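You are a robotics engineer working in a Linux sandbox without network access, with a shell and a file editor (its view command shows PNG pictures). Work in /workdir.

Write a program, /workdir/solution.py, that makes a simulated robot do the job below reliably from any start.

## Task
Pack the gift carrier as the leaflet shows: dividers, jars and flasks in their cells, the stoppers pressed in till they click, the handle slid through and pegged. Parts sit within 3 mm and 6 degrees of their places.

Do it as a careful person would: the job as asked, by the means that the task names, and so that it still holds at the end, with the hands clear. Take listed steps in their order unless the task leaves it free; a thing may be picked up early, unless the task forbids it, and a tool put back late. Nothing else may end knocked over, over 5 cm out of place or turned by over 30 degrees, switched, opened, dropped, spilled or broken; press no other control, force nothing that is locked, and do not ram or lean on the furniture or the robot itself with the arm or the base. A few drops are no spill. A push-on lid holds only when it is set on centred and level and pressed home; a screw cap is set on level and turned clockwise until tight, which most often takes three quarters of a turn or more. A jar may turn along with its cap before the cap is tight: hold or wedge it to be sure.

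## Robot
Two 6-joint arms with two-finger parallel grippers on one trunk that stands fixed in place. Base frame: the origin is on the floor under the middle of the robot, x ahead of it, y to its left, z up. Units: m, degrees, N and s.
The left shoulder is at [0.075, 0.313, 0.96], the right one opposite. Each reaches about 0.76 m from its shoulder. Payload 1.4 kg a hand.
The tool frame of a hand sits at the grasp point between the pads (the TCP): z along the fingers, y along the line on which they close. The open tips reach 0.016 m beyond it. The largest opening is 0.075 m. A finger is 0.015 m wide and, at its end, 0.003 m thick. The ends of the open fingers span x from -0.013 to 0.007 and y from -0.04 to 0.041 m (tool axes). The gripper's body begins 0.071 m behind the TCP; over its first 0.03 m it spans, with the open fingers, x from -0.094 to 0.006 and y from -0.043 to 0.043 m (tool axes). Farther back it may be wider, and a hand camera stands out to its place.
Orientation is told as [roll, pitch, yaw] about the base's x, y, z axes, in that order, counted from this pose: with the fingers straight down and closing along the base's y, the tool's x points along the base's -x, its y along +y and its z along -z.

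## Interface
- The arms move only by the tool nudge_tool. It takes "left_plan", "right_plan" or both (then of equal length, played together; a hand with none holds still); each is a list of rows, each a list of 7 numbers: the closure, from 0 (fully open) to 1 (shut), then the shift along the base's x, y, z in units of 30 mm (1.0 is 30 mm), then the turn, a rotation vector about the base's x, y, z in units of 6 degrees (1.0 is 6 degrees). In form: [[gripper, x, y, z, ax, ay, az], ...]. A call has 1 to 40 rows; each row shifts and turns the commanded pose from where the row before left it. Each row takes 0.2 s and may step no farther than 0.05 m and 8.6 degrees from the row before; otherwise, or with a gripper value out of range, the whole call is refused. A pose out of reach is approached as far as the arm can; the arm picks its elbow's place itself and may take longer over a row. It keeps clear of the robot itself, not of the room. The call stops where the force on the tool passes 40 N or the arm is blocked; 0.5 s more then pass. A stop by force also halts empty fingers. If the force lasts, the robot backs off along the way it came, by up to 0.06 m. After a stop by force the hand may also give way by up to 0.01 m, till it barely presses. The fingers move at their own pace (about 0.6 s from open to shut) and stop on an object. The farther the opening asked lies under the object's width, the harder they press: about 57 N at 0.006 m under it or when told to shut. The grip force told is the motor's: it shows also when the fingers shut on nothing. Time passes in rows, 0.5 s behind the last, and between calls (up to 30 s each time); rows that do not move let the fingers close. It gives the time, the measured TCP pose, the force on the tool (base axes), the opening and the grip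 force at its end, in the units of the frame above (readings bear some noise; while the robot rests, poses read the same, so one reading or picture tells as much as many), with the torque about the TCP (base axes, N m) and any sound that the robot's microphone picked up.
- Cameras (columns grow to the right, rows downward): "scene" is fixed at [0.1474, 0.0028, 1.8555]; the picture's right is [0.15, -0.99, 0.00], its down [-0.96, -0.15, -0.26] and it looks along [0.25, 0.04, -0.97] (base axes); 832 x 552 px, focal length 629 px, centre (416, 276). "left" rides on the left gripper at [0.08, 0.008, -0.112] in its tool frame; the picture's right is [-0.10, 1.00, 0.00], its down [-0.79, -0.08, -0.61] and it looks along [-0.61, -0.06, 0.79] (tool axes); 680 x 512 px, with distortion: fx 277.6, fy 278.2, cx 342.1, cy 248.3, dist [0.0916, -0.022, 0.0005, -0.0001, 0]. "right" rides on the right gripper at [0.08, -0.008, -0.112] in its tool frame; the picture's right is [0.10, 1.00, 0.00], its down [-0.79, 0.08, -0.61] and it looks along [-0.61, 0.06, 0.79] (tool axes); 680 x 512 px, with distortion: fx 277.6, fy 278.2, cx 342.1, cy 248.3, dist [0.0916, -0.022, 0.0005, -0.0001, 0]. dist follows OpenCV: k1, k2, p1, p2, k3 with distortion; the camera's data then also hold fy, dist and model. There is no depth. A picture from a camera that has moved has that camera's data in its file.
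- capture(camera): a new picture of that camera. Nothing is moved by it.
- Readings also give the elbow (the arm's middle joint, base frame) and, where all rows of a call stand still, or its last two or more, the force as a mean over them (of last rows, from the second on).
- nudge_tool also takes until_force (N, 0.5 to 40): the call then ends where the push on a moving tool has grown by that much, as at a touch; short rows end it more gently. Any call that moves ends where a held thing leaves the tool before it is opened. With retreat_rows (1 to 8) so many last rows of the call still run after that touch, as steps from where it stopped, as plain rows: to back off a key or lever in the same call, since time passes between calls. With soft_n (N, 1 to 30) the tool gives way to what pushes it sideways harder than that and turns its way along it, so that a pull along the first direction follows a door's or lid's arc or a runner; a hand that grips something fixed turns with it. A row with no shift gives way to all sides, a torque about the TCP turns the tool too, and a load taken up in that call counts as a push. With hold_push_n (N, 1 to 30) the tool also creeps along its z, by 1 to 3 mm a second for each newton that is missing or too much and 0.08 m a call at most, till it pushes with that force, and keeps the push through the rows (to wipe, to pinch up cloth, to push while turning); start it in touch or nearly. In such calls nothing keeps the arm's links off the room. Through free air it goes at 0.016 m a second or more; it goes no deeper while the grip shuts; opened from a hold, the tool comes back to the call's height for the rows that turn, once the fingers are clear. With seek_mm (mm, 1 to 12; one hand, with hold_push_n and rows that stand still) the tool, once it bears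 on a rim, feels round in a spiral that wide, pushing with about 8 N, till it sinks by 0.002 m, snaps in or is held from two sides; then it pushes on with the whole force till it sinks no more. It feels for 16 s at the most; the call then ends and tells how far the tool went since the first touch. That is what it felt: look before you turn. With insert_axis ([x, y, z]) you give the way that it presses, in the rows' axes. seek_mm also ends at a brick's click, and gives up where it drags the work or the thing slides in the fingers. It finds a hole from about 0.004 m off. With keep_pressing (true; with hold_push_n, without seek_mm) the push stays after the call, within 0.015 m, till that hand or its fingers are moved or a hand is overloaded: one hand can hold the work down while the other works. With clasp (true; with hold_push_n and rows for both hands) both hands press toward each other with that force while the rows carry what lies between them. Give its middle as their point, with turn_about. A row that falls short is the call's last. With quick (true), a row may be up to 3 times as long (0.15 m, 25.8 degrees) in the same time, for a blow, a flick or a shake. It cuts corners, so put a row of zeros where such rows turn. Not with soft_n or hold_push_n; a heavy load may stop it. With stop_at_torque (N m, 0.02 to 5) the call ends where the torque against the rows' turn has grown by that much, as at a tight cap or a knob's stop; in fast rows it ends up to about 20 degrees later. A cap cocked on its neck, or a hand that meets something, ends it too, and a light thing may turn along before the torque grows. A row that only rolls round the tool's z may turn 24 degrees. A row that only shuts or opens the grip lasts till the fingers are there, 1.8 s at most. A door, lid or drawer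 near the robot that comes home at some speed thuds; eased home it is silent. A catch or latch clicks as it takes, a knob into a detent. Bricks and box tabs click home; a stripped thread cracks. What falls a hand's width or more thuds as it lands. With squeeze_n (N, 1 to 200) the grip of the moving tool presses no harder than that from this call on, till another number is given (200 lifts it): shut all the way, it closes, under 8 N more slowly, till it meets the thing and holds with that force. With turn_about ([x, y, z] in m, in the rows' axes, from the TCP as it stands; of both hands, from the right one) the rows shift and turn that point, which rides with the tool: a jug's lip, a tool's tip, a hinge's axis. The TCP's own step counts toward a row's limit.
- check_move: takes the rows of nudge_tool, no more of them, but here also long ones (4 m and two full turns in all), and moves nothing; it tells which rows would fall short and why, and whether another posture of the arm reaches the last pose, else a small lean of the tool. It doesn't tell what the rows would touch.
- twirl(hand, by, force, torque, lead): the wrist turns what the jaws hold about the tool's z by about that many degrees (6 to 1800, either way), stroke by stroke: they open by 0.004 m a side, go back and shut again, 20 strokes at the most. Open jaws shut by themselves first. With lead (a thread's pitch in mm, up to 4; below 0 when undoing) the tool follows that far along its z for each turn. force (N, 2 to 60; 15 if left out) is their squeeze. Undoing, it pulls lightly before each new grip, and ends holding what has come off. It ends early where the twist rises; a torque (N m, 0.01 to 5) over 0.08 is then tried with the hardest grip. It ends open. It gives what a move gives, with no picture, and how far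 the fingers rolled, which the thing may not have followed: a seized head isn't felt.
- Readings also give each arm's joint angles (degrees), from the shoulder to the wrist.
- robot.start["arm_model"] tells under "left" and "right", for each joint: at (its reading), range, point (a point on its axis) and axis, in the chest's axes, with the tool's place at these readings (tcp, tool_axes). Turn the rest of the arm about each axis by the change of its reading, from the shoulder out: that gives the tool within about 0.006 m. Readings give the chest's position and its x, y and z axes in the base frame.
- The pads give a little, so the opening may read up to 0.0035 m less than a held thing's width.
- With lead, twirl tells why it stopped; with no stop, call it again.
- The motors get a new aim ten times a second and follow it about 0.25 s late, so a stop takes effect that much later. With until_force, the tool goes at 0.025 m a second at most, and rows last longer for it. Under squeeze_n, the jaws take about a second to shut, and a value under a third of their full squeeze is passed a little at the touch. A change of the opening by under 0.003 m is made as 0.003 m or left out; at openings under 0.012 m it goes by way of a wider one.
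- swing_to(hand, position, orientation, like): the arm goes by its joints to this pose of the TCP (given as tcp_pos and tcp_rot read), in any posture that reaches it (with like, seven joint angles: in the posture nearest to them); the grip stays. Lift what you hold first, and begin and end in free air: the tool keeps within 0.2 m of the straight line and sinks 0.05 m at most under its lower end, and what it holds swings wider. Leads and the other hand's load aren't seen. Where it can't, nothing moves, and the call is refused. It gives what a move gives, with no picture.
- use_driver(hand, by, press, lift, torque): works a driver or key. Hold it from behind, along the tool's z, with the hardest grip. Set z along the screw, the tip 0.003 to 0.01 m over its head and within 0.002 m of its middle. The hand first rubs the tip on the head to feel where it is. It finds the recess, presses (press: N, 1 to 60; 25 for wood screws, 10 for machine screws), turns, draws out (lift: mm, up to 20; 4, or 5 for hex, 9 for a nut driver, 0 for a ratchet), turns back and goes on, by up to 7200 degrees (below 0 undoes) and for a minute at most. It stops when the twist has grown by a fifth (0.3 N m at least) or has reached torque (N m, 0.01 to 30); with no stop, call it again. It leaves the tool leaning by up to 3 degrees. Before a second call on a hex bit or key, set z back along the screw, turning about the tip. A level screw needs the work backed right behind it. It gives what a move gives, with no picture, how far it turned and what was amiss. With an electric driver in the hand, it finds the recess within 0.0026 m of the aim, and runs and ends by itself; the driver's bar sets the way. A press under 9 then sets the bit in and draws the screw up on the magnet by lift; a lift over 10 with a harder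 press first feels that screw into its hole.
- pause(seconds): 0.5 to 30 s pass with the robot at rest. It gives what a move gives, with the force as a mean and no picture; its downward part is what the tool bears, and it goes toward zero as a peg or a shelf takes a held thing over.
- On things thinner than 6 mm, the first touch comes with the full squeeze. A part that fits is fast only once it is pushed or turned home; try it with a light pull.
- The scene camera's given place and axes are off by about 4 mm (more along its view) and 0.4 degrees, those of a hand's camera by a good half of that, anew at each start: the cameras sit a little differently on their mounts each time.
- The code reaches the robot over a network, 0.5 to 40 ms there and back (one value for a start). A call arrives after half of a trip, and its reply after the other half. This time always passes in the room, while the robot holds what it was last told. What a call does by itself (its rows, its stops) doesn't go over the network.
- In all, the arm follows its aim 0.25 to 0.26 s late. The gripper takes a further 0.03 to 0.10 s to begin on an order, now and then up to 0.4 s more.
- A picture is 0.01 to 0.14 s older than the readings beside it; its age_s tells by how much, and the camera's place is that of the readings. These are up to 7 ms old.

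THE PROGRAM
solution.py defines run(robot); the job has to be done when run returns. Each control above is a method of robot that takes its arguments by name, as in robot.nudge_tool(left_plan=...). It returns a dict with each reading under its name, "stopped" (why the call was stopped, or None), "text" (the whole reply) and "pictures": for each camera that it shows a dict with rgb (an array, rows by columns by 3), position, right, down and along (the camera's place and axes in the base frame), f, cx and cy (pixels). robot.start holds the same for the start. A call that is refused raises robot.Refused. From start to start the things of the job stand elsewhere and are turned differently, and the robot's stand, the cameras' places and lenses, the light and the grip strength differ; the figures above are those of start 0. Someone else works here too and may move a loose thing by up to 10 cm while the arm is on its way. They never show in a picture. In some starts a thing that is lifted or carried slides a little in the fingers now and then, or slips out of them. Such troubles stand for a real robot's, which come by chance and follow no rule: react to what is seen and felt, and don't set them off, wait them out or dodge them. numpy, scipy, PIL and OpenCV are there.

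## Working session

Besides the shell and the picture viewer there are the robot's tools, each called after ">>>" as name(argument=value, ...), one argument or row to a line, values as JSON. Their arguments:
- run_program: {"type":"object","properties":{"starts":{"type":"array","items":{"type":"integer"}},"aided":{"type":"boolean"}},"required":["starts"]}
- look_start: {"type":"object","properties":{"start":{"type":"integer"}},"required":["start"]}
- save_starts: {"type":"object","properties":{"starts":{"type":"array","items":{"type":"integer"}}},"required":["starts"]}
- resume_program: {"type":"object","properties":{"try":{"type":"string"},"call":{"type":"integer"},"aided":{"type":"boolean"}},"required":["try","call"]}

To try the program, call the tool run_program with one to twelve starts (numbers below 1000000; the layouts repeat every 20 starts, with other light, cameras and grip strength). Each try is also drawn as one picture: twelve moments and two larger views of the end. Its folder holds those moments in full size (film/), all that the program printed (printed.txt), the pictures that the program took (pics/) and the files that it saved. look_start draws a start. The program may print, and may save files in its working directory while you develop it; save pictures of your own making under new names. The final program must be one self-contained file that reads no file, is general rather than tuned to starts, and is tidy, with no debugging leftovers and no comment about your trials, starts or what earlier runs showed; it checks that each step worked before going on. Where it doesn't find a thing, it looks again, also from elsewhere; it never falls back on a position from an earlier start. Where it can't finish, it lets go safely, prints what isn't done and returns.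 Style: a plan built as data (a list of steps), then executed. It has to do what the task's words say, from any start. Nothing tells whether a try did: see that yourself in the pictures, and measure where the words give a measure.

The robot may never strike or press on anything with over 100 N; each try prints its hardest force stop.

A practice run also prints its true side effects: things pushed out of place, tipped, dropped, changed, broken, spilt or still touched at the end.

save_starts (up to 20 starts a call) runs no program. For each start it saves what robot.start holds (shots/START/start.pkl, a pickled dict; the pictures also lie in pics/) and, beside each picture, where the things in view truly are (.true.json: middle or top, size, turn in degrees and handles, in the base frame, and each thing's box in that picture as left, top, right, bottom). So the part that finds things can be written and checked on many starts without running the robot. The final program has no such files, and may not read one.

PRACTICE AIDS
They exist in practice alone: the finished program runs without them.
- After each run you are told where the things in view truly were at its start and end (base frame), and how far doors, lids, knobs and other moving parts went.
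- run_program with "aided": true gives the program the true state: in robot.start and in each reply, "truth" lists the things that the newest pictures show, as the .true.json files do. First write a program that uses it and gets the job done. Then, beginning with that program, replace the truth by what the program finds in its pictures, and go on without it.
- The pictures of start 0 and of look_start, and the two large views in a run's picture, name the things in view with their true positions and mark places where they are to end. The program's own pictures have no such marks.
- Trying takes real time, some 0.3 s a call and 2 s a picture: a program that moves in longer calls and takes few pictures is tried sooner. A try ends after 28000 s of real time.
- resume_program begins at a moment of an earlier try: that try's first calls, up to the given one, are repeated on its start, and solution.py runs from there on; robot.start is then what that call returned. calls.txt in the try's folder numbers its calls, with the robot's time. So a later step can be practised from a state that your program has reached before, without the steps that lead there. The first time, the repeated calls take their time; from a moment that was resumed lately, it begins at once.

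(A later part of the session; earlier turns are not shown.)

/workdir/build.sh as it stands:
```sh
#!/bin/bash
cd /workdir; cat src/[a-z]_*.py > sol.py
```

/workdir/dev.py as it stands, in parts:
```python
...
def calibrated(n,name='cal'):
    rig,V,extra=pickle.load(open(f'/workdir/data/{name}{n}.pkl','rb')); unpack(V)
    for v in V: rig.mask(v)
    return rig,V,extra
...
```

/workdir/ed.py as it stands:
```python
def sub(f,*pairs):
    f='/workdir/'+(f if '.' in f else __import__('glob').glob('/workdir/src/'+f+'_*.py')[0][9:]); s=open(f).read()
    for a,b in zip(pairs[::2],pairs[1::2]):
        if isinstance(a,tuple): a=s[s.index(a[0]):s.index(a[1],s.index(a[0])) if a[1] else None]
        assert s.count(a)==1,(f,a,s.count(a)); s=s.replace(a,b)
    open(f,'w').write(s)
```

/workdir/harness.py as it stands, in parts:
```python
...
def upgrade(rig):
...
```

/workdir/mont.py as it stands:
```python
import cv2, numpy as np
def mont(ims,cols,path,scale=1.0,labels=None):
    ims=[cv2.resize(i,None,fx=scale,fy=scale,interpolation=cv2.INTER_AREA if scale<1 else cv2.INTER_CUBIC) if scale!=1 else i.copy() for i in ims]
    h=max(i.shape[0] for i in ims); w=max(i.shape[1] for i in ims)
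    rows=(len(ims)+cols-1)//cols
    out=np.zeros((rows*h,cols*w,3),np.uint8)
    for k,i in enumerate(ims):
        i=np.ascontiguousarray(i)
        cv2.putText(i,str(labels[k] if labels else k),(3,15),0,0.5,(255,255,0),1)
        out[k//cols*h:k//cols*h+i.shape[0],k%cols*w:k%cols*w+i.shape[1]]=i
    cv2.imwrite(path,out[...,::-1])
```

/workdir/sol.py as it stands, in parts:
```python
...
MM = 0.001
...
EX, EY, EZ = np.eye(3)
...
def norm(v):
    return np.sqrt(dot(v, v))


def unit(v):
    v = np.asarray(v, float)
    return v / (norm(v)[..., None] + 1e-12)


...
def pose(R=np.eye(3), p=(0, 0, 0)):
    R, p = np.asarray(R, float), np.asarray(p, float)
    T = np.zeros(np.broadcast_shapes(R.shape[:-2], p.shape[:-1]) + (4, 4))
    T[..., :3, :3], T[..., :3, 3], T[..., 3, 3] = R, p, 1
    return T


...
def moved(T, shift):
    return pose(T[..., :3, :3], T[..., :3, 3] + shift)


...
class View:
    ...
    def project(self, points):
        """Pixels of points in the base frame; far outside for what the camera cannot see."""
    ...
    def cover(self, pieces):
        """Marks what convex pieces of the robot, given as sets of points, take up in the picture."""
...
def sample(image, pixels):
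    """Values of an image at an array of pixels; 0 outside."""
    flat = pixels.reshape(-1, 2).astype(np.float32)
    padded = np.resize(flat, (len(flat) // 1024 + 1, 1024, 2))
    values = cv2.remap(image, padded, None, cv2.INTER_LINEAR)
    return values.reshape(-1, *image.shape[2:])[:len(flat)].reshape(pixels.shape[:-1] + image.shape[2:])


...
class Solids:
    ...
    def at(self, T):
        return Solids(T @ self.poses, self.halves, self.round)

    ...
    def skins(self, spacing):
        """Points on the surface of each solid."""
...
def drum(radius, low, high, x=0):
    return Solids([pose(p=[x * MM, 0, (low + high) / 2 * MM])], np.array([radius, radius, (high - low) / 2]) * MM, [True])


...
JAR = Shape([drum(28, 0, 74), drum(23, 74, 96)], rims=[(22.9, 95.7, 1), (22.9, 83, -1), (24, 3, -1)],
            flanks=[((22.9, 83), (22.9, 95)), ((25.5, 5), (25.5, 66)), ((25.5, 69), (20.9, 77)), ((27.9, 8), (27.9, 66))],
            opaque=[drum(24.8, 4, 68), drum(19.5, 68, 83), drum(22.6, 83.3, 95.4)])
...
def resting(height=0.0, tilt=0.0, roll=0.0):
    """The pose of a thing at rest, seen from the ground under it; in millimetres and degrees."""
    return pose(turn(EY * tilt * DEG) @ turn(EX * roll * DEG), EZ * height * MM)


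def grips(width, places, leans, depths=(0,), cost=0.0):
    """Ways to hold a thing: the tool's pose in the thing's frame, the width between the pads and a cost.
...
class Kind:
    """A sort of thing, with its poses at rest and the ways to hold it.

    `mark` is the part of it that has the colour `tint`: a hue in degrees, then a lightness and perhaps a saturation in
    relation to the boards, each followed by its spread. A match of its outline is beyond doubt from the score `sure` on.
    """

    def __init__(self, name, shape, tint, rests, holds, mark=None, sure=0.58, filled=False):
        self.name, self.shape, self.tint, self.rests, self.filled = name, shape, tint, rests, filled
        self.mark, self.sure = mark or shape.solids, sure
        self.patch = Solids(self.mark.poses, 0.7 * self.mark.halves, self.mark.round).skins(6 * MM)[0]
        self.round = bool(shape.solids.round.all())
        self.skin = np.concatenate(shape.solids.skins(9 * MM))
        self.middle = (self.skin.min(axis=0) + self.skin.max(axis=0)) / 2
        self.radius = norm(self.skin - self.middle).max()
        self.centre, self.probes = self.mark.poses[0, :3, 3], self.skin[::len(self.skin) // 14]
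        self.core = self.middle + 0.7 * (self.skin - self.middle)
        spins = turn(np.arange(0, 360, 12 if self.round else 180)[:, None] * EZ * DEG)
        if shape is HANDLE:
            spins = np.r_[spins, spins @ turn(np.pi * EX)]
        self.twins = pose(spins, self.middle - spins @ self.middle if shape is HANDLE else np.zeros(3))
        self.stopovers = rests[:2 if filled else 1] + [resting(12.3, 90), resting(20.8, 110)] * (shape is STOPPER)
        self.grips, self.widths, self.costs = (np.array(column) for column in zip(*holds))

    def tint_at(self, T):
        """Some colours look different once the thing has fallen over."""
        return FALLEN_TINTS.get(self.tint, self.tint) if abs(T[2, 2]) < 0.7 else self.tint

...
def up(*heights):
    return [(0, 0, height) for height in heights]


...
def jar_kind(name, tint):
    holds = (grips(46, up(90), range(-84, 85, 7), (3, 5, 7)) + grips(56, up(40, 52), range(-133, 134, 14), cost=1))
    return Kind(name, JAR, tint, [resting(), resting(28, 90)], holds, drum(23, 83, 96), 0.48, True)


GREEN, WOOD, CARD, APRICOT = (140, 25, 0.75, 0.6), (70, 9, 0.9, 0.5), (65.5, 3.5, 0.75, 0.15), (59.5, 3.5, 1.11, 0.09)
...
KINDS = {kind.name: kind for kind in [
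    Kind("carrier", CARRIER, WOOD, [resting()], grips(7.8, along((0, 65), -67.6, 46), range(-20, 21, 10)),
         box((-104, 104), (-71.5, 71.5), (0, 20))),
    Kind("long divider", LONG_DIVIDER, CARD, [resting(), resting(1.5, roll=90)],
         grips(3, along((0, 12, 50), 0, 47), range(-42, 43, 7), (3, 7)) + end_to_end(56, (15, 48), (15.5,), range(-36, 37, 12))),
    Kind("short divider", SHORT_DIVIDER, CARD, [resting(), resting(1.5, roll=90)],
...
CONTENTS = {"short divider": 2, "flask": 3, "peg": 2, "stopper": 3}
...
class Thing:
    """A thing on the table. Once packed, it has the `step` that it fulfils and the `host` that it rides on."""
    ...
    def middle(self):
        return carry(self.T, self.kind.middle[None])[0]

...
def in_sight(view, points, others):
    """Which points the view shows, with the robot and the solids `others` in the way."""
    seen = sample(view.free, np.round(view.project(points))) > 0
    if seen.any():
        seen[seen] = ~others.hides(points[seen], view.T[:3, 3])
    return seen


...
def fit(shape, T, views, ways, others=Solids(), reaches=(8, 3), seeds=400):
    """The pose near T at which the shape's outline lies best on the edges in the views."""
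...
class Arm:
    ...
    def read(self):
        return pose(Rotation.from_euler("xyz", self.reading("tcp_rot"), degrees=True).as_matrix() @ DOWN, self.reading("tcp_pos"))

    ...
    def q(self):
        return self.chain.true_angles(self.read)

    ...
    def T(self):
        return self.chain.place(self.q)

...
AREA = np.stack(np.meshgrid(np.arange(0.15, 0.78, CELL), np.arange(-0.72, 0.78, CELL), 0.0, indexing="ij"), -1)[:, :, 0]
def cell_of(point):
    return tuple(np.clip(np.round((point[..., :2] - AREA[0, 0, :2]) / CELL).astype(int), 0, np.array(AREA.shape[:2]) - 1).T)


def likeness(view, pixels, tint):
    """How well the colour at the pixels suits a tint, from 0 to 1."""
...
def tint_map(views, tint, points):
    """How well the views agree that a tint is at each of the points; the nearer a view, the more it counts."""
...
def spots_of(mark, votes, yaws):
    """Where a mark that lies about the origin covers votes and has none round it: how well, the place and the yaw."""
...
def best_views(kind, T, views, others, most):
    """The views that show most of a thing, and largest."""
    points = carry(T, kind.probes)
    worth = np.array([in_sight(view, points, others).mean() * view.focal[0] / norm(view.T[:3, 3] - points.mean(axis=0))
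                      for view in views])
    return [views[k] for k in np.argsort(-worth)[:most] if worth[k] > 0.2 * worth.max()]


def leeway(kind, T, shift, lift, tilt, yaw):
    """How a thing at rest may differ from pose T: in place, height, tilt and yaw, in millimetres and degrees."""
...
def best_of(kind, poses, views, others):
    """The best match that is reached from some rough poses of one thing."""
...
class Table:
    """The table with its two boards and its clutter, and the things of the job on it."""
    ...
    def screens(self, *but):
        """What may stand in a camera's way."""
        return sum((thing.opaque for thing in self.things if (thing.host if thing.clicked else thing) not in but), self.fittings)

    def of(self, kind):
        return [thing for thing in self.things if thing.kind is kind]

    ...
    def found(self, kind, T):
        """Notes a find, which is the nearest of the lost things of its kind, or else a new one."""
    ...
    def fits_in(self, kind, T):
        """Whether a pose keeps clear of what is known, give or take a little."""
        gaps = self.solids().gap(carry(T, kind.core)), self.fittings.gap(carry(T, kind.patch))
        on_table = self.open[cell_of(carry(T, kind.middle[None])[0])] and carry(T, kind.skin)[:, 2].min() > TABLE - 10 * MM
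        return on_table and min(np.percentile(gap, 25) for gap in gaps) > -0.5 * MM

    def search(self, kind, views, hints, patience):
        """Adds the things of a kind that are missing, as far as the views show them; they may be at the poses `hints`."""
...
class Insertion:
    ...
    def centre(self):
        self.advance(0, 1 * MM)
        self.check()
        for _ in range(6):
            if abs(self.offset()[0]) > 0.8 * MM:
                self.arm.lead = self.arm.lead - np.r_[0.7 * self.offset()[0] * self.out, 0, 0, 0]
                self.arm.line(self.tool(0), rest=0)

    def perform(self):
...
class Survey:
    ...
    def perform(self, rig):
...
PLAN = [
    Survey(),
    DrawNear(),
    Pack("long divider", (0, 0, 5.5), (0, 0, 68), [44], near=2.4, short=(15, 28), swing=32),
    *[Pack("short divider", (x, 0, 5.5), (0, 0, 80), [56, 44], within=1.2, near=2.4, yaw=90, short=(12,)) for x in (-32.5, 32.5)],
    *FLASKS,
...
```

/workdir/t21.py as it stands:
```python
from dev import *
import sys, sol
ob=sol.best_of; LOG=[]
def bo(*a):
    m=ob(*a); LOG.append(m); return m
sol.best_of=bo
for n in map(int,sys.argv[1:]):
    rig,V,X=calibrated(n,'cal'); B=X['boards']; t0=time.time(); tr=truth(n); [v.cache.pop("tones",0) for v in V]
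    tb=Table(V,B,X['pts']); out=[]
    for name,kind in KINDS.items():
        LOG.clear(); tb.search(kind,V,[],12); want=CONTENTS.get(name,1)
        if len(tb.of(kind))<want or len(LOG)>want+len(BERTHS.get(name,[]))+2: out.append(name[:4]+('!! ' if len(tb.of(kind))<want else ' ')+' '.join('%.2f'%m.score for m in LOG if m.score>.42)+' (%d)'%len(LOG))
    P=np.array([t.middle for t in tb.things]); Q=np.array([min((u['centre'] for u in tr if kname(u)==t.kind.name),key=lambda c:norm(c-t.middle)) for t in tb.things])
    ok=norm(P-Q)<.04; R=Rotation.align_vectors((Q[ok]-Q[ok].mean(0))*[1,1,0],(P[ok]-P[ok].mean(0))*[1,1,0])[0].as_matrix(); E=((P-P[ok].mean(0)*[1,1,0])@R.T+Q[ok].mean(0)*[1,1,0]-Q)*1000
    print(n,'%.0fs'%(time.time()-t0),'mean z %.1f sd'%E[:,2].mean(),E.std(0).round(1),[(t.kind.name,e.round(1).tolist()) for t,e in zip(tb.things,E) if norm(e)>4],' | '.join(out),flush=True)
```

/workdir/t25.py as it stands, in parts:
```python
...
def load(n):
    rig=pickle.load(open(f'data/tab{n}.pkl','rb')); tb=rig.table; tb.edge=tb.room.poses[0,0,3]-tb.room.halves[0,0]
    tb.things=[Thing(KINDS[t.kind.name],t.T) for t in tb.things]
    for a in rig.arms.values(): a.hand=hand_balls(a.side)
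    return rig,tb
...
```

```bash
cd /workdir && export OMP_NUM_THREADS=1; sed -n 60,200p dev.py | grep -n -A12 "def calibrated"; cat > t77.py <<'E'
from dev import *
import sys,glob,harness,sol
def sets():
    for n in range(20):
        rig,V,X=calibrated(n,'cal'); tb=Table(V,X['boards'],X['pts']); yield n,V,tb,True
    for f in ['runs/044_start85/tour100.pkl']:
        rig,V=pickle.load(open(f,'rb')); tb=rig.table; tb.found(KINDS['apricot jar'],pose(p=np.array([.4605,.227,.77]))); yield 85,V,tb,False
out=[]
for n,V,tb,s in sets():
    [v.cache.pop("tones",0) for v in V]
    if s:
        for name,kind in KINDS.items(): tb.search(kind,V,[],12)
    pickle.dump([(t.kind.name,t.T) for t in tb.things],open('data/things%d.pkl'%n,'wb'))
    line='%2d'%n
    for name in('apricot jar','flask','ajvar jar'):
        A=[]
        for t in tb.of(KINDS[name]):
            if t.T[2,2]<.9: continue
            for v in best_views(t.kind,t.T,V,tb.screens(t),10):
                e=unit((v.T[:3,3]-t.T[:3,3])*[1,1,0]); a=np.arctan2(e[1],e[0])+np.linspace(-.9,.9,7)
                P=np.array([[.024*np.cos(x),.024*np.sin(x),z] for x in a for z in np.linspace(.008,.05 if name=='flask' else .066,8)])+t.T[:3,3]
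                P=P[in_sight(v,P,tb.screens(t))]
                if len(P): likeness(v,v.project(P),WOOD); A.append(sample(v.cache['tones'],np.round(v.project(P))))
        if A:
            A=np.concatenate(A); A=A[A[:,2]>1.2]; q=np.percentile(A,[15,50,85],axis=0); line+=' | %3.0f %3.0f %3.0f  %.2f %.2f %.2f  %.1f %.1f %.1f'%tuple(q.T.ravel())
    print(line,flush=True)
E
python t77.py
```

```text
55:def calibrated(n,name='cal'):
56-    rig,V,extra=pickle.load(open(f'/workdir/data/{name}{n}.pkl','rb')); unpack(V)
57-    for v in V: rig.mask(v)
58-    return rig,V,extra
59-SH={'gift':CARRIER,'long':LONG_DIVIDER,'short':SHORT_DIVIDER,'carrier handle':HANDLE,'jar':JAR,'brandy':FLASK,'stopper':STOPPER,'peg':PEG}
60-HT={'gift':172,'long':56,'short':56,'carrier handle':18,'jar':96,'brandy':115,'stopper':27,'peg':40}
61-def kname(t):
62-    n=t['name']
63-    return {'gift carrier':'carrier','long card divider':'long divider','short card divider':'short divider','carrier handle':'handle','brandy flask':'flask','flask stopper':'stopper','handle peg':'peg'}.get(n,n.replace('small ',''))
 0 |  62  66  68  0.69 0.80 0.88  1.7 1.8 2.0 |  65  68  71  0.67 0.73 0.80  1.3 1.6 1.9 |  50  53  58  0.58 0.65 0.73  1.7 2.0 2.5
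 1 |  63  66  68  0.69 0.77 0.86  1.7 1.8 2.1 |  65  67  70  0.67 0.72 0.78  1.4 1.7 2.0 |  49  51  56  0.56 0.62 0.72  1.9 2.1 2.5
 2 |  66  68  70  0.75 0.84 0.91  1.7 2.0 2.2 |  68  70  71  0.72 0.76 0.82  1.7 2.1 2.3 |  50  52  57  0.64 0.73 0.79  2.1 2.5 2.8
 3 |  62  65  67  0.61 0.67 0.77  1.7 2.1 2.4 |  66  69  73  0.58 0.68 0.74  1.4 1.8 2.1 |  48  50  56  0.50 0.57 0.65  2.0 2.5 2.8
 4 |  61  65  68  0.62 0.72 0.82  1.6 1.8 2.1 |  64  66  70  0.61 0.68 0.76  1.4 1.6 2.0 |  50  52  57  0.48 0.58 0.68  1.8 2.1 2.5
 5 |  63  66  68  0.72 0.80 0.87  1.6 1.8 2.1 |  67  68  70  0.69 0.73 0.79  1.5 1.7 2.1 |  49  51  55  0.59 0.67 0.75  1.9 2.2 2.6
 6 |  63  66  68  0.68 0.76 0.86  1.7 2.0 2.2 |  65  68  70  0.62 0.71 0.79  1.4 1.7 2.1 |  49  51  56  0.56 0.63 0.71  1.9 2.3 2.7
 7 |  62  65  67  0.68 0.75 0.87  1.6 1.9 2.0 |  65  68  72  0.63 0.69 0.75  1.5 1.7 2.0 |  48  51  55  0.55 0.62 0.70  1.9 2.2 2.4
 8 |  62  65  67  0.66 0.74 0.82  1.7 1.9 2.1 |  64  67  69  0.67 0.72 0.79  1.4 1.7 2.0 |  49  51  55  0.59 0.66 0.73  2.0 2.3 2.7
 9 |  61  66  68  0.66 0.73 0.81  1.8 2.0 2.2 |  65  68  72  0.61 0.68 0.76  1.5 1.9 2.1 |  47  50  56  0.54 0.60 0.66  2.0 2.3 2.5
10 |  64  67  69  0.67 0.79 0.88  1.7 1.9 2.0 |  67  69  71  0.65 0.69 0.75  1.5 1.8 2.0 |  49  52  57  0.52 0.59 0.67  1.7 2.1 2.4
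11 |  63  66  68  0.69 0.79 0.90  1.6 1.8 2.0 |  65  68  70  0.64 0.70 0.79  1.5 1.7 2.0 |  50  52  57  0.56 0.63 0.71  1.9 2.2 2.7
12 |  63  67  69  0.68 0.78 0.88  1.8 2.1 2.4 |  68  69  72  0.70 0.75 0.81  1.5 2.0 2.3 |  49  52  57  0.58 0.66 0.75  1.9 2.5 2.8
13 |  63  66  69  0.72 0.79 0.86  1.8 2.0 2.2 |  65  68  71  0.67 0.72 0.78  1.5 1.9 2.1 |  48  50  55  0.59 0.69 0.75  2.1 2.4 2.7
14 |  63  67  69  0.74 0.81 0.88  1.7 1.9 2.1 |  66  68  71  0.68 0.73 0.80  1.6 1.9 2.1 |  48  50  55  0.60 0.68 0.74  2.0 2.3 2.6
15 |  65  68  70  0.75 0.80 0.87  1.7 2.1 2.4 |  67  69  71  0.72 0.78 0.84  1.5 1.8 2.1 |  51  53  59  0.62 0.69 0.76  2.0 2.5 2.7
16 |  63  65  68  0.69 0.77 0.84  1.7 1.9 2.0 |  66  68  71  0.66 0.71 0.76  1.4 1.7 2.0 |  47  50  57  0.56 0.62 0.70  1.8 2.1 2.4
17 |  63  65  68  0.68 0.77 0.91  1.7 1.9 2.1 |  66  68  72  0.62 0.68 0.79  1.5 1.8 2.0 |  49  51  56  0.57 0.63 0.72  1.9 2.2 2.4
18 |  62  66  69  0.69 0.76 0.84  1.8 2.1 2.3 |  65  68  71  0.67 0.73 0.80  1.4 1.8 2.2 |  49  52  57  0.56 0.64 0.70  1.9 2.3 2.7
19 |  62  65  67  0.71 0.79 0.88  1.6 1.8 2.0 |  66  67  70  0.66 0.72 0.77  1.4 1.7 1.9 |  48  51  56  0.59 0.66 0.75  1.9 2.1 2.4
85 |  63  66  68  0.73 0.80 0.93  1.6 1.9 2.3 |  66  68  70  0.71 0.77 0.84  1.4 1.8 2.2 |  48  51  56  0.59 0.66 0.75  1.9 2.4 2.7
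```

```bash
cd /workdir && export OMP_NUM_THREADS=1; cat > t78.py <<'E'
from dev import *
import sys,glob,harness,sol
sol.has_tint=lambda *a:True
def sets():
    for n in range(20):
        rig,V,X=calibrated(n,'cal'); tb=Table(V,X['boards'],X['pts']); yield n,V,tb
    rig,V=pickle.load(open('runs/044_start85/tour100.pkl','rb')); tb=rig.table; yield 85,V,tb
J,F=KINDS['apricot jar'],KINDS['flask']
for n,V,tb in sets():
    th=[Thing(KINDS[k],T) for k,T in pickle.load(open('data/things%d.pkl'%n,'rb'))]; line='%2d'%n
    tb.things=[t for t in th if t.kind not in(J,F) and t.kind.name not in('peg','stopper')]
    for t in th:
        if t.kind in(J,F):
            own,other=(best_of(k,[t.T],V,tb.screens()).score for k in ((J,F) if t.kind is J else (F,J)))
            line+=' | %s%s %.2f %.2f'%(t.kind.name[0],'' if t.T[2,2]>.9 else 'L',own,other)
    print(line,flush=True)
E
python t78.py
```

```text
 0 | a 0.65 0.31 | f 0.53 0.37 | f 0.50 0.31 | f 0.53 0.37
 1 | a 0.66 0.36 | f 0.57 0.38 | f 0.56 0.39 | f 0.54 0.37
 2 | a 0.68 0.34 | f 0.63 0.42 | fL 0.64 0.46 | f 0.63 0.43
 3 | a 0.62 0.28 | f 0.55 0.38 | f 0.55 0.37 | f 0.54 0.37
 4 | a 0.68 0.36 | f 0.63 0.43 | f 0.62 0.42 | f 0.62 0.43
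 5 | a 0.72 0.37 | f 0.61 0.41 | f 0.60 0.40 | f 0.60 0.39
 6 | a 0.65 0.35 | fL 0.57 0.47 | f 0.58 0.40 | f 0.60 0.43
 7 | a 0.71 0.37 | f 0.62 0.43 | f 0.64 0.47 | f 0.60 0.42
 8 | a 0.63 0.32 | f 0.51 0.33 | f 0.51 0.34 | f 0.48 0.34
 9 | a 0.65 0.36 | f 0.62 0.44 | f 0.59 0.41 | f 0.62 0.39
10 | a 0.63 0.29 | f 0.55 0.38 | f 0.57 0.43 | f 0.58 0.38
11 | a 0.62 0.29 | f 0.51 0.35 | f 0.51 0.34 | f 0.50 0.35
12 | a 0.63 0.34 | f 0.57 0.40 | f 0.56 0.42 | f 0.53 0.38
13 | a 0.68 0.34 | f 0.56 0.40 | f 0.57 0.45 | f 0.58 0.43
14 | a 0.71 0.36 | f 0.62 0.41 | f 0.62 0.41 | f 0.57 0.39
15 | a 0.64 0.34 | fL 0.57 0.42 | f 0.56 0.39 | f 0.58 0.41
16 | a 0.68 0.34 | f 0.63 0.42 | f 0.62 0.45 | f 0.60 0.43
17 | a 0.63 0.34 | f 0.52 0.36 | f 0.53 0.40 | f 0.52 0.38
18 | a 0.68 0.36 | f 0.60 0.43 | f 0.61 0.46 | f 0.58 0.39
19 | a 0.72 0.39 | f 0.61 0.39 | f 0.61 0.42 | f 0.59 0.40
85 | f 0.57 0.39 | f 0.55 0.39 | f 0.54 0.38 | a 0.64 0.34
```

```bash
cd /workdir && export OMP_NUM_THREADS=1; cat > t79.py <<'E'
import sys,pickle,harness,glob
from sol import *
for f in sorted(glob.glob('runs/*/tour*.pkl')):
    try: rig,V=pickle.load(open(f,'rb'))
    except Exception as e: print(f,'ERR',repr(e)[:50]); continue
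    print(f[5:],[t.kind.name for t in rig.table.lost],[k for k,kind in KINDS.items() if len(rig.table.of(kind))<CONTENTS.get(k,1)])
E
python t79.py | grep -v "\[\] \[\]"; grep -n "tint_at\|FALLEN\|APRICOT" src/*.py | cut -c1-140
```

```text
032_start61/tour177.pkl ['short divider'] ['short divider']
033_start61/tour177.pkl ['short divider'] ['short divider']
035_start45/tour722.pkl ['apricot jar'] ['apricot jar']
035_start48/tour266.pkl ['flask'] ['flask']
035_start51/tour382.pkl ['flask'] ['flask']
035_start51/tour801.pkl ['apricot jar'] ['apricot jar']
035_start51/tour850.pkl ['apricot jar'] ['apricot jar']
035_start51/tour899.pkl ['apricot jar'] ['apricot jar']
035_start51/tour948.pkl ['apricot jar'] ['apricot jar']
035_start51/tour997.pkl ['apricot jar'] ['apricot jar']
036_start51/tour1046.pkl ['apricot jar'] ['apricot jar']
036_start51/tour1095.pkl ['apricot jar'] ['apricot jar']
036_start51/tour801.pkl ['apricot jar'] ['apricot jar']
036_start51/tour850.pkl ['apricot jar'] ['apricot jar']
036_start51/tour899.pkl ['apricot jar'] ['apricot jar']
036_start51/tour948.pkl ['apricot jar'] ['apricot jar']
036_start51/tour997.pkl ['apricot jar'] ['apricot jar']
037_start62/tour193.pkl ['apricot jar', 'ajvar jar', 'flask'] ['ajvar jar', 'apricot jar', 'flask']
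037_start62/tour252.pkl ['apricot jar', 'ajvar jar', 'flask'] ['ajvar jar', 'apricot jar', 'flask']
037_start63/tour226.pkl ['apricot jar', 'ajvar jar', 'flask', 'short divider'] ['short divider', 'ajvar jar', 'apricot jar', 'flask']
037_start64/tour222.pkl ['apricot jar', 'ajvar jar', 'flask', 'short divider'] ['short divider', 'ajvar jar', 'apricot jar', 'flask']
037_start68/tour191.pkl ['apricot jar', 'ajvar jar', 'flask'] ['ajvar jar', 'apricot jar', 'flask']
039_start51/tour801.pkl ['apricot jar'] ['apricot jar']
039_start51/tour865.pkl ['apricot jar'] ['apricot jar']
040_start70/tour100.pkl [] ['apricot jar']
040_start72/tour486.pkl ['stopper'] ['stopper']
041_start75/tour747.pkl ['plum butter jar'] ['plum butter jar']
041_start75/tour796.pkl ['plum butter jar'] ['plum butter jar']
041_start75/tour845.pkl ['plum butter jar'] ['plum butter jar']
041_start82/tour100.pkl [] ['apricot jar']
044_start84/tour960.pkl ['peg'] ['peg']
044_start85/tour100.pkl [] ['apricot jar']
044_start85/tour149.pkl [] ['apricot jar']
044_start85/tour786.pkl [] ['apricot jar']
044_start85/tour835.pkl [] ['apricot jar']
044_start85/tour882.pkl [] ['apricot jar']
044_start85/tour931.pkl [] ['apricot jar']
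044_start85/tour978.pkl [] ['apricot jar']
044_start86/tour100.pkl [] ['carrier']
src/e_parts.py:106:    def tint_at(self, T):
src/e_parts.py:108:        return FALLEN_TINTS.get(self.tint, self.tint) if abs(T[2, 2]) < 0.7 else self.tint
src/e_parts.py:135:GREEN, WOOD, CARD, APRICOT = (140, 25, 0.75, 0.6), (70, 9, 0.9, 0.5), (65.5, 3.5, 0.75, 0.15), (59.5, 3.5, 1.11, 0.09)
src/e_parts.py:137:FALLEN_TINTS = {CARD: (67, 2.2, 1.02, 0.15), APRICOT: (62, 4.5, 0.97, 0.17, 1.7, 0.45)}
src/e_parts.py:149:    jar_kind("apricot jar", APRICOT),
src/j_find.py:86:        values.append(likeness(view, view.project(points[in_sight(view, points, others)]), kind.tint_at(T)))
src/j_find.py:208:            maps = [tint_map(views, kind.tint_at(rest), points)]
```

```bash
cd /workdir && export OMP_NUM_THREADS=1; cat > t57.py <<'E'
"""what the search finds in each saved tour"""
import sys,pickle,harness,sol,glob,time
from sol import *
np.set_printoptions(precision=0,suppress=True,linewidth=200)
ob=sol.best_of; LOG=[]
def bo(k,*a):
    m=ob(k,*a); LOG.append((k.name[:3],m.score)); return m
sol.best_of=bo
for f in sys.argv[1:]:
    rig,V=pickle.load(open(f,'rb')); harness.upgrade(rig); tb=rig.table; old=set(map(id,tb.things)); rig.tour=lambda:V; [v.cache.pop("tones",0) for v in V]; t0=time.time(); LOG.clear(); rig.tried[PLAN[0]]=1; PLAN[0].perform(rig)
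    print(f[5:],'%.0fs'%(time.time()-t0),[(t.kind.name[:7],*(t.middle*1000).round().astype(int).tolist()) for t in tb.things if id(t) not in old],'MISSING',[k for k,kind in KINDS.items() if len(rig.table.of(kind))<CONTENTS.get(k,1)],len(LOG),' '.join('%s%.2f'%x for x in LOG if x[1]>.36),flush=True)
E
T="runs/035_start45/tour722.pkl runs/035_start51/tour801.pkl runs/036_start51/tour850.pkl runs/036_start51/tour948.pkl runs/037_start62/tour193.pkl runs/037_start63/tour226.pkl runs/037_start64/tour222.pkl runs/037_start68/tour191.pkl runs/039_start51/tour801.pkl runs/040_start70/tour100.pkl runs/041_start82/tour100.pkl runs/044_start85/tour100.pkl runs/044_start85/tour786.pkl runs/044_start86/tour100.pkl"; echo $T > tours.txt; python t57.py $T > a.txt 2>&1 &
sleep 20; python - <<'E'
from ed import sub
sub('e','''def jar_kind(name, tint):
    holds = (grips(46, up(90), range(-84, 85, 7), (3, 5, 7)) + grips(56, up(40, 52), range(-133, 134, 14), cost=1))
    return Kind(name, JAR, tint, [resting(), resting(28, 90)], holds, drum(23, 83, 96), 0.48, True)
''','''def jar_kind(name, tint, mark=drum(23, 83, 96)):
    """A jar is told by its lid, unless that looks like the boards."""
    holds = (grips(46, up(90), range(-84, 85, 7), (3, 5, 7)) + grips(56, up(40, 52), range(-133, 134, 14), cost=1))
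    return Kind(name, JAR, tint, [resting(), resting(28, 90)], holds, mark, 0.48, True)
''','''GREEN, WOOD, CARD, APRICOT = (140, 25, 0.75, 0.6), (70, 9, 0.9, 0.5), (65.5, 3.5, 0.75, 0.15), (59.5, 3.5, 1.11, 0.09)
ANY_TINT = (0, np.inf)
FALLEN_TINTS = {CARD: (67, 2.2, 1.02, 0.15), APRICOT: (62, 4.5, 0.97, 0.17, 1.7, 0.45)}
''','''GREEN, WOOD, ANY_TINT = (140, 25, 0.75, 0.6), (70, 9, 0.9, 0.5), (0, np.inf)
CARD, FLAT_CARD = (65.5, 3.5, 0.75, 0.15), (67, 2.2, 1.02, 0.15)
''','''        """Some colours look different once the thing has fallen over."""
        return FALLEN_TINTS.get(self.tint, self.tint) if abs(T[2, 2]) < 0.7 else self.tint
''','''        """Card looks lighter once it has fallen over."""
        return FLAT_CARD if self.tint is CARD and abs(T[2, 2]) < 0.7 else self.tint
''','''    jar_kind("ajvar jar", (42, 6, 0.8, 0.3)),
    jar_kind("plum butter jar", (-22, 20, 0.7, 0.4)),
    jar_kind("apricot jar", APRICOT),
''','''    jar_kind("ajvar jar", (42, 6, 0.8, 0.3)),
    jar_kind("plum butter jar", (-22, 20, 0.7, 0.4)),
''','''         drum(25, 10, 60), 0.48, True),
''','''         drum(25, 10, 60), 0.48, True),
    jar_kind("apricot jar", (66, 5, 0.84, 0.17, 1.9, 0.4), drum(25, 4, 72)),
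''')
E
./build.sh; python t57.py $T > b.txt 2>&1; wait; cat a.txt; echo; cat b.txt
```

```text
035_start45/tour722.pkl 4s [('apricot', 471, 192, 818)] MISSING [] 2 apr0.63
035_start51/tour801.pkl 4s [('apricot', 553, -1, 786)] MISSING [] 3 apr0.56
036_start51/tour850.pkl 4s [('apricot', 554, -1, 785)] MISSING [] 2 apr0.57
036_start51/tour948.pkl 4s [('apricot', 553, -1, 785)] MISSING [] 2 apr0.56
037_start62/tour193.pkl 1s [] MISSING ['ajvar jar', 'apricot jar', 'flask'] 0 
037_start63/tour226.pkl 13s [('short d', 215, -10, 761), ('ajvar j', 328, 232, 798), ('apricot', 496, -3, 787), ('flask', 385, -484, 788)] MISSING [] 13 sho0.44 sho0.71 ajv0.62 apr0.60 fla0.52
037_start64/tour222.pkl 20s [('short d', 611, -219, 768), ('ajvar j', 360, 560, 788), ('flask', 420, 263, 799)] MISSING ['apricot jar'] 25 sho0.38 sho0.74 ajv0.59 fla0.52
037_start68/tour191.pkl 1s [] MISSING ['ajvar jar', 'apricot jar', 'flask'] 0 
039_start51/tour801.pkl 5s [('apricot', 553, -2, 785)] MISSING [] 3 apr0.55
040_start70/tour100.pkl 6s [('apricot', 350, 315, 819)] MISSING [] 1 apr0.63
041_start82/tour100.pkl 7s [('apricot', 401, 323, 818)] MISSING [] 4 apr0.63
044_start85/tour100.pkl 13s [] MISSING ['apricot jar'] 14 
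044_start85/tour786.pkl 11s [] MISSING ['apricot jar'] 14 
044_start86/tour100.pkl 5s [('carrier', 348, 67, 846)] MISSING [] 1 car0.67

035_start45/tour722.pkl 5s [('apricot', 471, 192, 818)] MISSING [] 2 apr0.63
035_start51/tour801.pkl 5s [('apricot', 553, -1, 786)] MISSING [] 2 apr0.52
036_start51/tour850.pkl 15s [('apricot', 542, 7, 786)] MISSING [] 15 apr0.45
036_start51/tour948.pkl 5s [('apricot', 553, -1, 786)] MISSING [] 2 apr0.56
037_start62/tour193.pkl 1s [] MISSING ['ajvar jar', 'flask', 'apricot jar'] 0 
037_start63/tour226.pkl 24s [('short d', 215, -10, 761), ('ajvar j', 328, 232, 798), ('flask', 385, -484, 788), ('apricot', 496, -21, 786)] MISSING [] 26 sho0.44 sho0.71 ajv0.62 fla0.52 apr0.43
037_start64/tour222.pkl 22s [('short d', 611, -219, 768), ('ajvar j', 360, 560, 788), ('flask', 420, 263, 799)] MISSING ['apricot jar'] 25 sho0.38 sho0.74 ajv0.59 fla0.52
037_start68/tour191.pkl 1s [] MISSING ['ajvar jar', 'flask', 'apricot jar'] 0 
039_start51/tour801.pkl 13s [('apricot', 540, 7, 787)] MISSING [] 15 apr0.40
040_start70/tour100.pkl 11s [('apricot', 350, 315, 819)] MISSING [] 8 apr0.63
041_start82/tour100.pkl 7s [('apricot', 401, 323, 818)] MISSING [] 2 apr0.63
044_start85/tour100.pkl 8s [('apricot', 461, 228, 819)] MISSING [] 5 apr0.64
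044_start85/tour786.pkl 4s [('apricot', 461, 228, 819)] MISSING [] 1 apr0.62
044_start86/tour100.pkl 5s [('carrier', 348, 67, 846)] MISSING [] 1 car0.67
```

```bash
cd /workdir && export OMP_NUM_THREADS=1; python - <<'E'
from ed import sub
sub('j','''    for _ in range(3 * (best.score < kind.sure + 0.05)):
        best = max(best, fit(shape, best.T, views, leeway(kind, best.T, 3, 3, 8, 8), others, (12, 6, 3, 2), 1500), key=merit)
''','''    for slid in (0, 0.25, -0.25, 0) * int(best.score < kind.sure + 0.05):
        T = moved(best.T, slid * kind.radius * best.T[:3, 2] * [1, 1, 0])
        best = max(best, fit(shape, T, views, leeway(kind, T, 3, 3, 8, 8), others, (12, 6, 3, 2), 1500), key=merit)
''')
E
./build.sh; python t57.py $(cat tours.txt) > b.txt 2>&1 & python t21.py 0 1 2 3 4 5 6 7 8 9 > a.txt; wait; cat b.txt; cat a.txt
```

```text
035_start45/tour722.pkl 4s [('apricot', 471, 192, 818)] MISSING [] 2 apr0.63
035_start51/tour801.pkl 4s [('apricot', 553, -1, 786)] MISSING [] 2 apr0.52
036_start51/tour850.pkl 4s [('apricot', 553, -1, 786)] MISSING [] 2 apr0.57
036_start51/tour948.pkl 4s [('apricot', 553, -1, 786)] MISSING [] 2 apr0.56
037_start62/tour193.pkl 1s [] MISSING ['ajvar jar', 'flask', 'apricot jar'] 0 
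037_start63/tour226.pkl 15s [('short d', 215, -10, 761), ('ajvar j', 328, 232, 798), ('flask', 385, -484, 788), ('apricot', 496, -4, 785)] MISSING [] 15 sho0.36 sho0.44 sho0.71 ajv0.62 fla0.52 apr0.59
037_start64/tour222.pkl 24s [('short d', 611, -219, 768), ('ajvar j', 360, 560, 788), ('flask', 420, 263, 799)] MISSING ['apricot jar'] 25 sho0.43 sho0.74 ajv0.59 fla0.52
037_start68/tour191.pkl 1s [] MISSING ['ajvar jar', 'flask', 'apricot jar'] 0 
039_start51/tour801.pkl 5s [('apricot', 553, -2, 785)] MISSING [] 2 apr0.52
040_start70/tour100.pkl 12s [('apricot', 350, 315, 819)] MISSING [] 8 apr0.63
041_start82/tour100.pkl 7s [('apricot', 401, 323, 818)] MISSING [] 2 apr0.63
044_start85/tour100.pkl 9s [('apricot', 461, 228, 819)] MISSING [] 5 apr0.40 apr0.64
044_start85/tour786.pkl 4s [('apricot', 461, 228, 819)] MISSING [] 1 apr0.62
044_start86/tour100.pkl 5s [('carrier', 348, 67, 846)] MISSING [] 1 car0.67
0 22s mean z 0.0 sd [0.3 0.7 0.3] [] 
1 22s mean z 0.2 sd [0.3 0.6 0.5] [] 
2 21s mean z 0.2 sd [0.3 0.8 0.3] [] 
3 26s mean z 0.1 sd [0.3 0.4 0.5] [] apri 0.63 (7)
4 21s mean z 0.4 sd [0.4 1.1 0.4] [] 
5 20s mean z 0.3 sd [0.3 0.6 0.3] [] 
6 21s mean z 0.3 sd [0.3 0.6 0.6] [] 
7 23s mean z 0.2 sd [0.4 1.1 0.6] [] 
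8 22s mean z 0.2 sd [0.3 0.3 0.6] [] 
9 21s mean z 0.2 sd [0.3 0.8 0.5] [] 
```

```bash
cd /workdir && export OMP_NUM_THREADS=1; cat > t80.py <<'E'
from dev import *
import sys,glob,harness,sol
def sets():
    for n in range(20):
        rig,V,X=calibrated(n,'cal'); tb=Table(V,X['boards'],X['pts']); th=[Thing(KINDS[k],T) for k,T in pickle.load(open('data/things%d.pkl'%n,'rb'))]
        tb.things=[t for t in th if t.kind.name not in('peg','stopper','apricot jar')]; yield n,V,tb,[t for t in th if t.kind.name=='apricot jar'][0].middle
    for f,p in(('040_start70',(350,315)),('041_start82',(401,323)),('044_start85',(461,228))):
        rig,V=pickle.load(open('runs/%s/tour100.pkl'%f,'rb')); yield f[-2:],V,rig.table,np.r_[p,0]*MM
cands={'a':(drum(25,4,72),(66,5,.84,.17,1.9,.4)),'b':(drum(25,50,80),(66,5,.84,.17,1.9,.4)),'c':(drum(25,40,72),(66,5,.84,.17,1.9,.4)),'d':(drum(25,4,72),(66,5,.78,.14,1.9,.3)),'e':(drum(25,40,72),(66,5,.78,.14,1.9,.3))}
K={k:jar_kind('x',t,m) for k,(m,t) in cands.items()}
for n,V,tb,p in sets():
    [v.cache.pop("tones",0) for v in V]; line=str(n)
    views, pieces = [copy.copy(view) for view in V], tb.screens().skins(1)[len(tb.fittings.poses):]
    for view in views: view.cover(view.pieces + pieces)
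    for k,kind in K.items():
        c=kind.centre; votes=tint_map(views,kind.tint,AREA+(tb.ground+c[2])[...,None]*EZ)
        sp=[s for s in sorted(spots_of(kind.mark.at(pose(p=-c)),votes*tb.open,np.array([0])),key=lambda s:-s[0]) if tb.fits_in(kind,pose(p=s[1]+EZ*tb.ground[cell_of(s[1])]))]
        r=[i for i,s in enumerate(sp) if norm(s[1][:2]-p[:2])<.012]
        line+=' | %s '%k+('%d %.2f d%2.0f o%.2f'%(r[0],sp[r[0]][0],1000*norm(sp[r[0]][1][:2]-p[:2]),max([s[0] for s in sp if norm(s[1][:2]-p[:2])>.03]+[0])) if r else '-----------------')
    print(line,flush=True)
E
python t80.py
```

```text
0 | a 0 0.16 d10 o0.15 | b 1 0.10 d 1 o0.19 | c ----------------- | d 0 0.15 d10 o0.14 | e -----------------
1 | a 0 0.19 d11 o0.19 | b 0 0.19 d 1 o0.16 | c 0 0.21 d 4 o0.17 | d 1 0.16 d10 o0.18 | e 0 0.19 d 4 o0.15
2 | a ----------------- | b ----------------- | c ----------------- | d ----------------- | e -----------------
3 | a 10 0.07 d 8 o0.17 | b ----------------- | c ----------------- | d ----------------- | e -----------------
4 | a ----------------- | b 6 0.08 d 2 o0.13 | c 2 0.10 d 7 o0.13 | d 2 0.10 d12 o0.16 | e 2 0.10 d 6 o0.14
5 | a 0 0.23 d11 o0.15 | b 0 0.20 d 1 o0.12 | c 0 0.23 d 5 o0.12 | d 0 0.19 d11 o0.11 | e 0 0.17 d 3 o0.09
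6 | a ----------------- | b 1 0.16 d 1 o0.16 | c 0 0.18 d 6 o0.17 | d 1 0.16 d10 o0.18 | e 0 0.15 d 4 o0.15
7 | a 0 0.19 d11 o0.12 | b 0 0.23 d 1 o0.10 | c 0 0.23 d 4 o0.09 | d 0 0.17 d11 o0.12 | e 0 0.20 d 4 o0.09
8 | a ----------------- | b 0 0.13 d 2 o0.12 | c 0 0.16 d 4 o0.11 | d 1 0.15 d11 o0.16 | e 0 0.15 d 4 o0.11
9 | a 3 0.12 d10 o0.17 | b 2 0.12 d 2 o0.14 | c 1 0.14 d 6 o0.15 | d 3 0.10 d10 o0.21 | e 3 0.10 d 6 o0.17
10 | a 0 0.20 d10 o0.15 | b ----------------- | c ----------------- | d ----------------- | e -----------------
11 | a 0 0.22 d11 o0.12 | b 0 0.22 d 2 o0.10 | c 0 0.25 d 4 o0.11 | d 0 0.19 d10 o0.12 | e 0 0.22 d 4 o0.11
12 | a ----------------- | b 0 0.13 d 2 o0.11 | c 0 0.14 d 3 o0.10 | d ----------------- | e 3 0.07 d 3 o0.10
13 | a 0 0.24 d11 o0.17 | b 0 0.19 d 2 o0.14 | c 0 0.22 d 5 o0.14 | d 0 0.19 d11 o0.16 | e 0 0.17 d 5 o0.13
14 | a ----------------- | b 0 0.20 d 0 o0.15 | c 0 0.20 d 4 o0.19 | d ----------------- | e 1 0.15 d 4 o0.20
15 | a 3 0.13 d11 o0.21 | b 1 0.12 d 1 o0.19 | c 1 0.14 d 4 o0.20 | d ----------------- | e 3 0.09 d 5 o0.21
16 | a 0 0.24 d 9 o0.12 | b ----------------- | c 0 0.22 d11 o0.09 | d 0 0.22 d 9 o0.12 | e 0 0.18 d11 o0.08
17 | a ----------------- | b 0 0.25 d 1 o0.13 | c 0 0.26 d 5 o0.16 | d ----------------- | e 0 0.24 d 4 o0.15
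18 | a 4 0.14 d10 o0.24 | b 2 0.13 d 1 o0.18 | c 2 0.15 d 5 o0.18 | d ----------------- | e 3 0.10 d 5 o0.18
19 | a 0 0.22 d11 o0.18 | b 0 0.25 d 1 o0.12 | c 0 0.27 d 4 o0.14 | d 0 0.19 d11 o0.17 | e 0 0.22 d 1 o0.13
70 | a ----------------- | b ----------------- | c ----------------- | d ----------------- | e -----------------
82 | a ----------------- | b ----------------- | c ----------------- | d ----------------- | e -----------------
85 | a ----------------- | b 0 0.18 d 2 o0.12 | c 0 0.18 d 4 o0.16 | d ----------------- | e 1 0.11 d 4 o0.15
```

```bash
cd /workdir && export OMP_NUM_THREADS=1; python - <<'E'
s=open('t80.py').read()
s=s.replace("cands={","""def tint_map(views, tint, points, girth):
    total, count = 0.0, 0.3
    for view in views:
        sight = view.T[:3, 3] - points
        pixels = view.project(points+girth*unit(sight*[1,1,0]))
        weight = sample(view.free, np.round(pixels)) * np.maximum(sight[..., 2], 0) * view.focal[0] / 1000 / dot(sight, sight)
        total, count = total + weight * likeness(view, pixels, tint), count + weight
    return np.float32(total / count)
t=(66,5,.82,.17,1.9,.4)
G={'a':.025,'b':.025,'c':.015,'d':.015,'e':.02}
cands={'a':(drum(25,50,80),t),'b':(drum(25,70,80),t),'c':(drum(25,50,80),t),'d':(drum(25,70,80),t),'e':(drum(25,60,80),t)}
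old={""").replace("[...,None]*EZ)","[...,None]*EZ,G[k])")
open('t81.py','w').write(s)
E
python t81.py
```

```text
0 | a 0 0.18 d10 o0.13 | b ----------------- | c 0 0.19 d10 o0.12 | d ----------------- | e 0 0.19 d10 o0.11
1 | a ----------------- | b 0 0.22 d10 o0.13 | c 0 0.23 d 9 o0.16 | d 0 0.24 d 3 o0.15 | e 0 0.22 d 9 o0.15
2 | a 0 0.15 d 6 o0.12 | b 0 0.17 d 1 o0.11 | c ----------------- | d ----------------- | e 0 0.15 d 1 o0.12
3 | a ----------------- | b ----------------- | c 8 0.07 d11 o0.18 | d ----------------- | e 9 0.07 d11 o0.18
4 | a ----------------- | b ----------------- | c ----------------- | d 2 0.10 d 6 o0.15 | e -----------------
5 | a ----------------- | b 0 0.23 d11 o0.13 | c 0 0.24 d11 o0.14 | d 0 0.23 d 5 o0.13 | e 0 0.23 d11 o0.12
6 | a ----------------- | b 0 0.19 d 7 o0.17 | c 0 0.19 d10 o0.18 | d 0 0.17 d 4 o0.17 | e 0 0.19 d10 o0.17
7 | a ----------------- | b 0 0.25 d 9 o0.08 | c 0 0.24 d 9 o0.14 | d 0 0.24 d 4 o0.14 | e 0 0.24 d 9 o0.16
8 | a ----------------- | b 0 0.19 d10 o0.15 | c 0 0.19 d10 o0.13 | d 0 0.18 d 4 o0.11 | e 0 0.19 d10 o0.15
9 | a ----------------- | b ----------------- | c ----------------- | d 4 0.12 d 6 o0.17 | e -----------------
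10 | a 0 0.24 d 4 o0.18 | b 0 0.23 d 4 o0.15 | c 0 0.21 d 9 o0.14 | d 0 0.17 d 9 o0.14 | e 0 0.22 d 8 o0.14
11 | a 0 0.20 d11 o0.14 | b 0 0.23 d 9 o0.12 | c 0 0.23 d11 o0.11 | d 0 0.23 d 4 o0.09 | e 0 0.23 d11 o0.11
12 | a ----------------- | b ----------------- | c ----------------- | d 0 0.12 d 5 o0.11 | e -----------------
13 | a ----------------- | b 0 0.21 d 8 o0.17 | c 0 0.22 d11 o0.17 | d 0 0.21 d 5 o0.18 | e 0 0.22 d11 o0.17
14 | a ----------------- | b 0 0.19 d11 o0.17 | c ----------------- | d 0 0.20 d 4 o0.14 | e -----------------
15 | a ----------------- | b ----------------- | c ----------------- | d 1 0.14 d 6 o0.21 | e -----------------
16 | a 0 0.25 d 5 o0.12 | b 0 0.28 d 9 o0.12 | c 0 0.27 d 9 o0.11 | d 0 0.25 d 7 o0.10 | e 0 0.27 d 7 o0.11
17 | a ----------------- | b 0 0.23 d11 o0.15 | c 0 0.25 d10 o0.18 | d 0 0.26 d 4 o0.15 | e 0 0.25 d10 o0.16
18 | a ----------------- | b 3 0.15 d12 o0.26 | c 3 0.16 d12 o0.22 | d 3 0.14 d 5 o0.19 | e 2 0.15 d12 o0.23
19 | a ----------------- | b 0 0.25 d 7 o0.14 | c 0 0.26 d 8 o0.16 | d 0 0.28 d 4 o0.12 | e 0 0.26 d 7 o0.15
70 | a ----------------- | b ----------------- | c ----------------- | d ----------------- | e -----------------
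82 | a 1 0.13 d 6 o0.14 | b 0 0.15 d11 o0.14 | c ----------------- | d ----------------- | e -----------------
85 | a ----------------- | b 1 0.14 d10 o0.18 | c 1 0.16 d10 o0.19 | d 2 0.16 d 4 o0.17 | e 1 0.15 d10 o0.19
```

```bash
cd /workdir && export OMP_NUM_THREADS=1; python - <<'E'
from ed import sub
sub('e','''def jar_kind(name, tint, mark=drum(23, 83, 96)):
    """A jar is told by its lid, unless that looks like the boards."""
''','''def jar_kind(name, tint, mark=drum(23, 83, 96), top=None):
    """A jar is told by its lid, unless that looks much like the boards."""
''','holds, mark, 0.48, True)','holds, mark, 0.48, True, top)',
'drum(25, 4, 72)),','drum(25, 4, 72), top=(59.5, 4, 1.13, 0.11)),',
'''mark=None, sure=0.58, filled=False):
        self.name, self.shape, self.tint, self.rests, self.filled = name, shape, tint, rests, filled
        self.mark, self.sure = mark or shape.solids, sure
''','''mark=None, sure=0.58, filled=False, top=None):
        self.name, self.shape, self.tint, self.rests, self.filled = name, shape, tint, rests, filled
        self.mark, self.sure, self.top = mark or shape.solids, sure, top
''','''    relation to the boards, each followed by its spread. A match of its outline is beyond doubt from the score `sure` on.
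''','''    relation to the boards, each followed by its spread. The tint of its `top` may help to spot it.
    A match of its outline is beyond doubt from the score `sure` on.
''')
sub('j','''            maps = [tint_map(views, kind.tint_at(rest), points)]
            if centre[2] < 40 * MM:
''','''            maps = [tint_map(views, kind.tint_at(rest), points)]
            if kind.top and rest[2, 2] > 0.9:
                maps.insert(0, tint_map(views, kind.top, AREA + (self.ground + 2 * kind.middle[2])[..., None] * EZ))
            elif centre[2] < 40 * MM:
''')
E
./build.sh; sed -i 's/len(LOG)>want+len(BERTHS.get(name,\[\]))+2/len(LOG)>want+len(BERTHS.get(name,[]))+1/' t21.py; (python t57.py $(cat tours.txt); python t21.py 14 15 16 17 18 19) > b.txt 2>&1 & python t21.py 0 1 2 3 4 5 6 7 8 9 10 11 12 13 > a.txt; wait; cat b.txt; cat a.txt; grep -n "TROUBLE\|STEP" runs/044_start84/dev.txt | tail -12 | cut -c1-250
```

```text
035_start45/tour722.pkl 4s [('apricot', 471, 192, 818)] MISSING [] 2 apr0.63
035_start51/tour801.pkl 4s [('apricot', 553, -1, 786)] MISSING [] 2 apr0.52
036_start51/tour850.pkl 4s [('apricot', 553, -1, 786)] MISSING [] 2 apr0.57
036_start51/tour948.pkl 4s [('apricot', 553, -1, 786)] MISSING [] 2 apr0.56
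037_start62/tour193.pkl 1s [] MISSING ['ajvar jar', 'flask', 'apricot jar'] 0 
037_start63/tour226.pkl 16s [('short d', 215, -10, 761), ('ajvar j', 328, 232, 798), ('flask', 385, -484, 788), ('apricot', 496, -4, 785)] MISSING [] 17 sho0.36 sho0.44 sho0.71 ajv0.62 fla0.52 apr0.59
037_start64/tour222.pkl 25s [('short d', 611, -219, 768), ('ajvar j', 360, 560, 788), ('flask', 420, 263, 799)] MISSING ['apricot jar'] 25 sho0.43 sho0.74 ajv0.59 fla0.52
037_start68/tour191.pkl 1s [] MISSING ['ajvar jar', 'flask', 'apricot jar'] 0 
039_start51/tour801.pkl 4s [('apricot', 553, -2, 785)] MISSING [] 2 apr0.51
040_start70/tour100.pkl 6s [('apricot', 350, 315, 819)] MISSING [] 1 apr0.63
041_start82/tour100.pkl 6s [('apricot', 401, 323, 818)] MISSING [] 1 apr0.63
044_start85/tour100.pkl 10s [('apricot', 461, 228, 819)] MISSING [] 5 apr0.40 apr0.64
044_start85/tour786.pkl 4s [('apricot', 461, 228, 819)] MISSING [] 1 apr0.62
044_start86/tour100.pkl 5s [('carrier', 348, 67, 846)] MISSING [] 1 car0.67
14 22s mean z 0.1 sd [0.5 0.8 0.2] [] 
15 21s mean z 0.0 sd [0.4 0.4 0.3] [] 
16 20s mean z 0.3 sd [0.2 0.8 0.4] [] 
17 21s mean z -0.0 sd [0.4 0.6 0.7] [] 
18 21s mean z 0.3 sd [0.3 0.7 0.5] [] 
19 21s mean z 0.0 sd [0.4 0.7 0.3] [] 
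0 22s mean z 0.0 sd [0.3 0.7 0.3] [] 
1 22s mean z 0.2 sd [0.3 0.6 0.5] [] 
2 21s mean z 0.2 sd [0.3 0.8 0.3] [] 
3 22s mean z 0.1 sd [0.3 0.4 0.5] [] 
4 21s mean z 0.4 sd [0.4 1.1 0.4] [] 
5 21s mean z 0.3 sd [0.3 0.6 0.3] [] 
6 20s mean z 0.3 sd [0.3 0.6 0.6] [] 
7 21s mean z 0.2 sd [0.4 1.1 0.6] [] 
8 21s mean z 0.2 sd [0.3 0.3 0.6] [] 
9 21s mean z 0.2 sd [0.3 0.8 0.5] [] 
10 21s mean z 0.3 sd [0.3 0.6 0.4] [] 
11 21s mean z 0.4 sd [0.3 0.5 0.5] [] 
12 20s mean z 0.4 sd [0.4 0.8 0.5] [] 
13 20s mean z 0.3 sd [0.2 0.6 0.3] [] 
182: 614 STEP 11 the apricot jar at 65 
196: 660 STEP 11 the apricot jar at 65 
207: 693 STEP 11.5 checking the vessels
222: 699 STEP 12 the handle at 0 mm fro
244: 771 STEP 13 the peg at -116 mm fro
255: 811 TROUBLE Lost the fingers missed the peg pick<take<fetch
258: 814 STEP -2 finding the parts
263: 863 STEP 13 the peg at -116 mm fro
276: 894 STEP 14 the peg at 116 mm from
282: 909 TROUBLE Trouble the right arm was stopped on its way: stopped in row 25 (right hand): the held thing left the tool; the commanded pose is now the measured one travel<hover<__init__
285: 911 STEP -2 finding the parts
288: 960 STEP 14 the peg at 116 mm from
```

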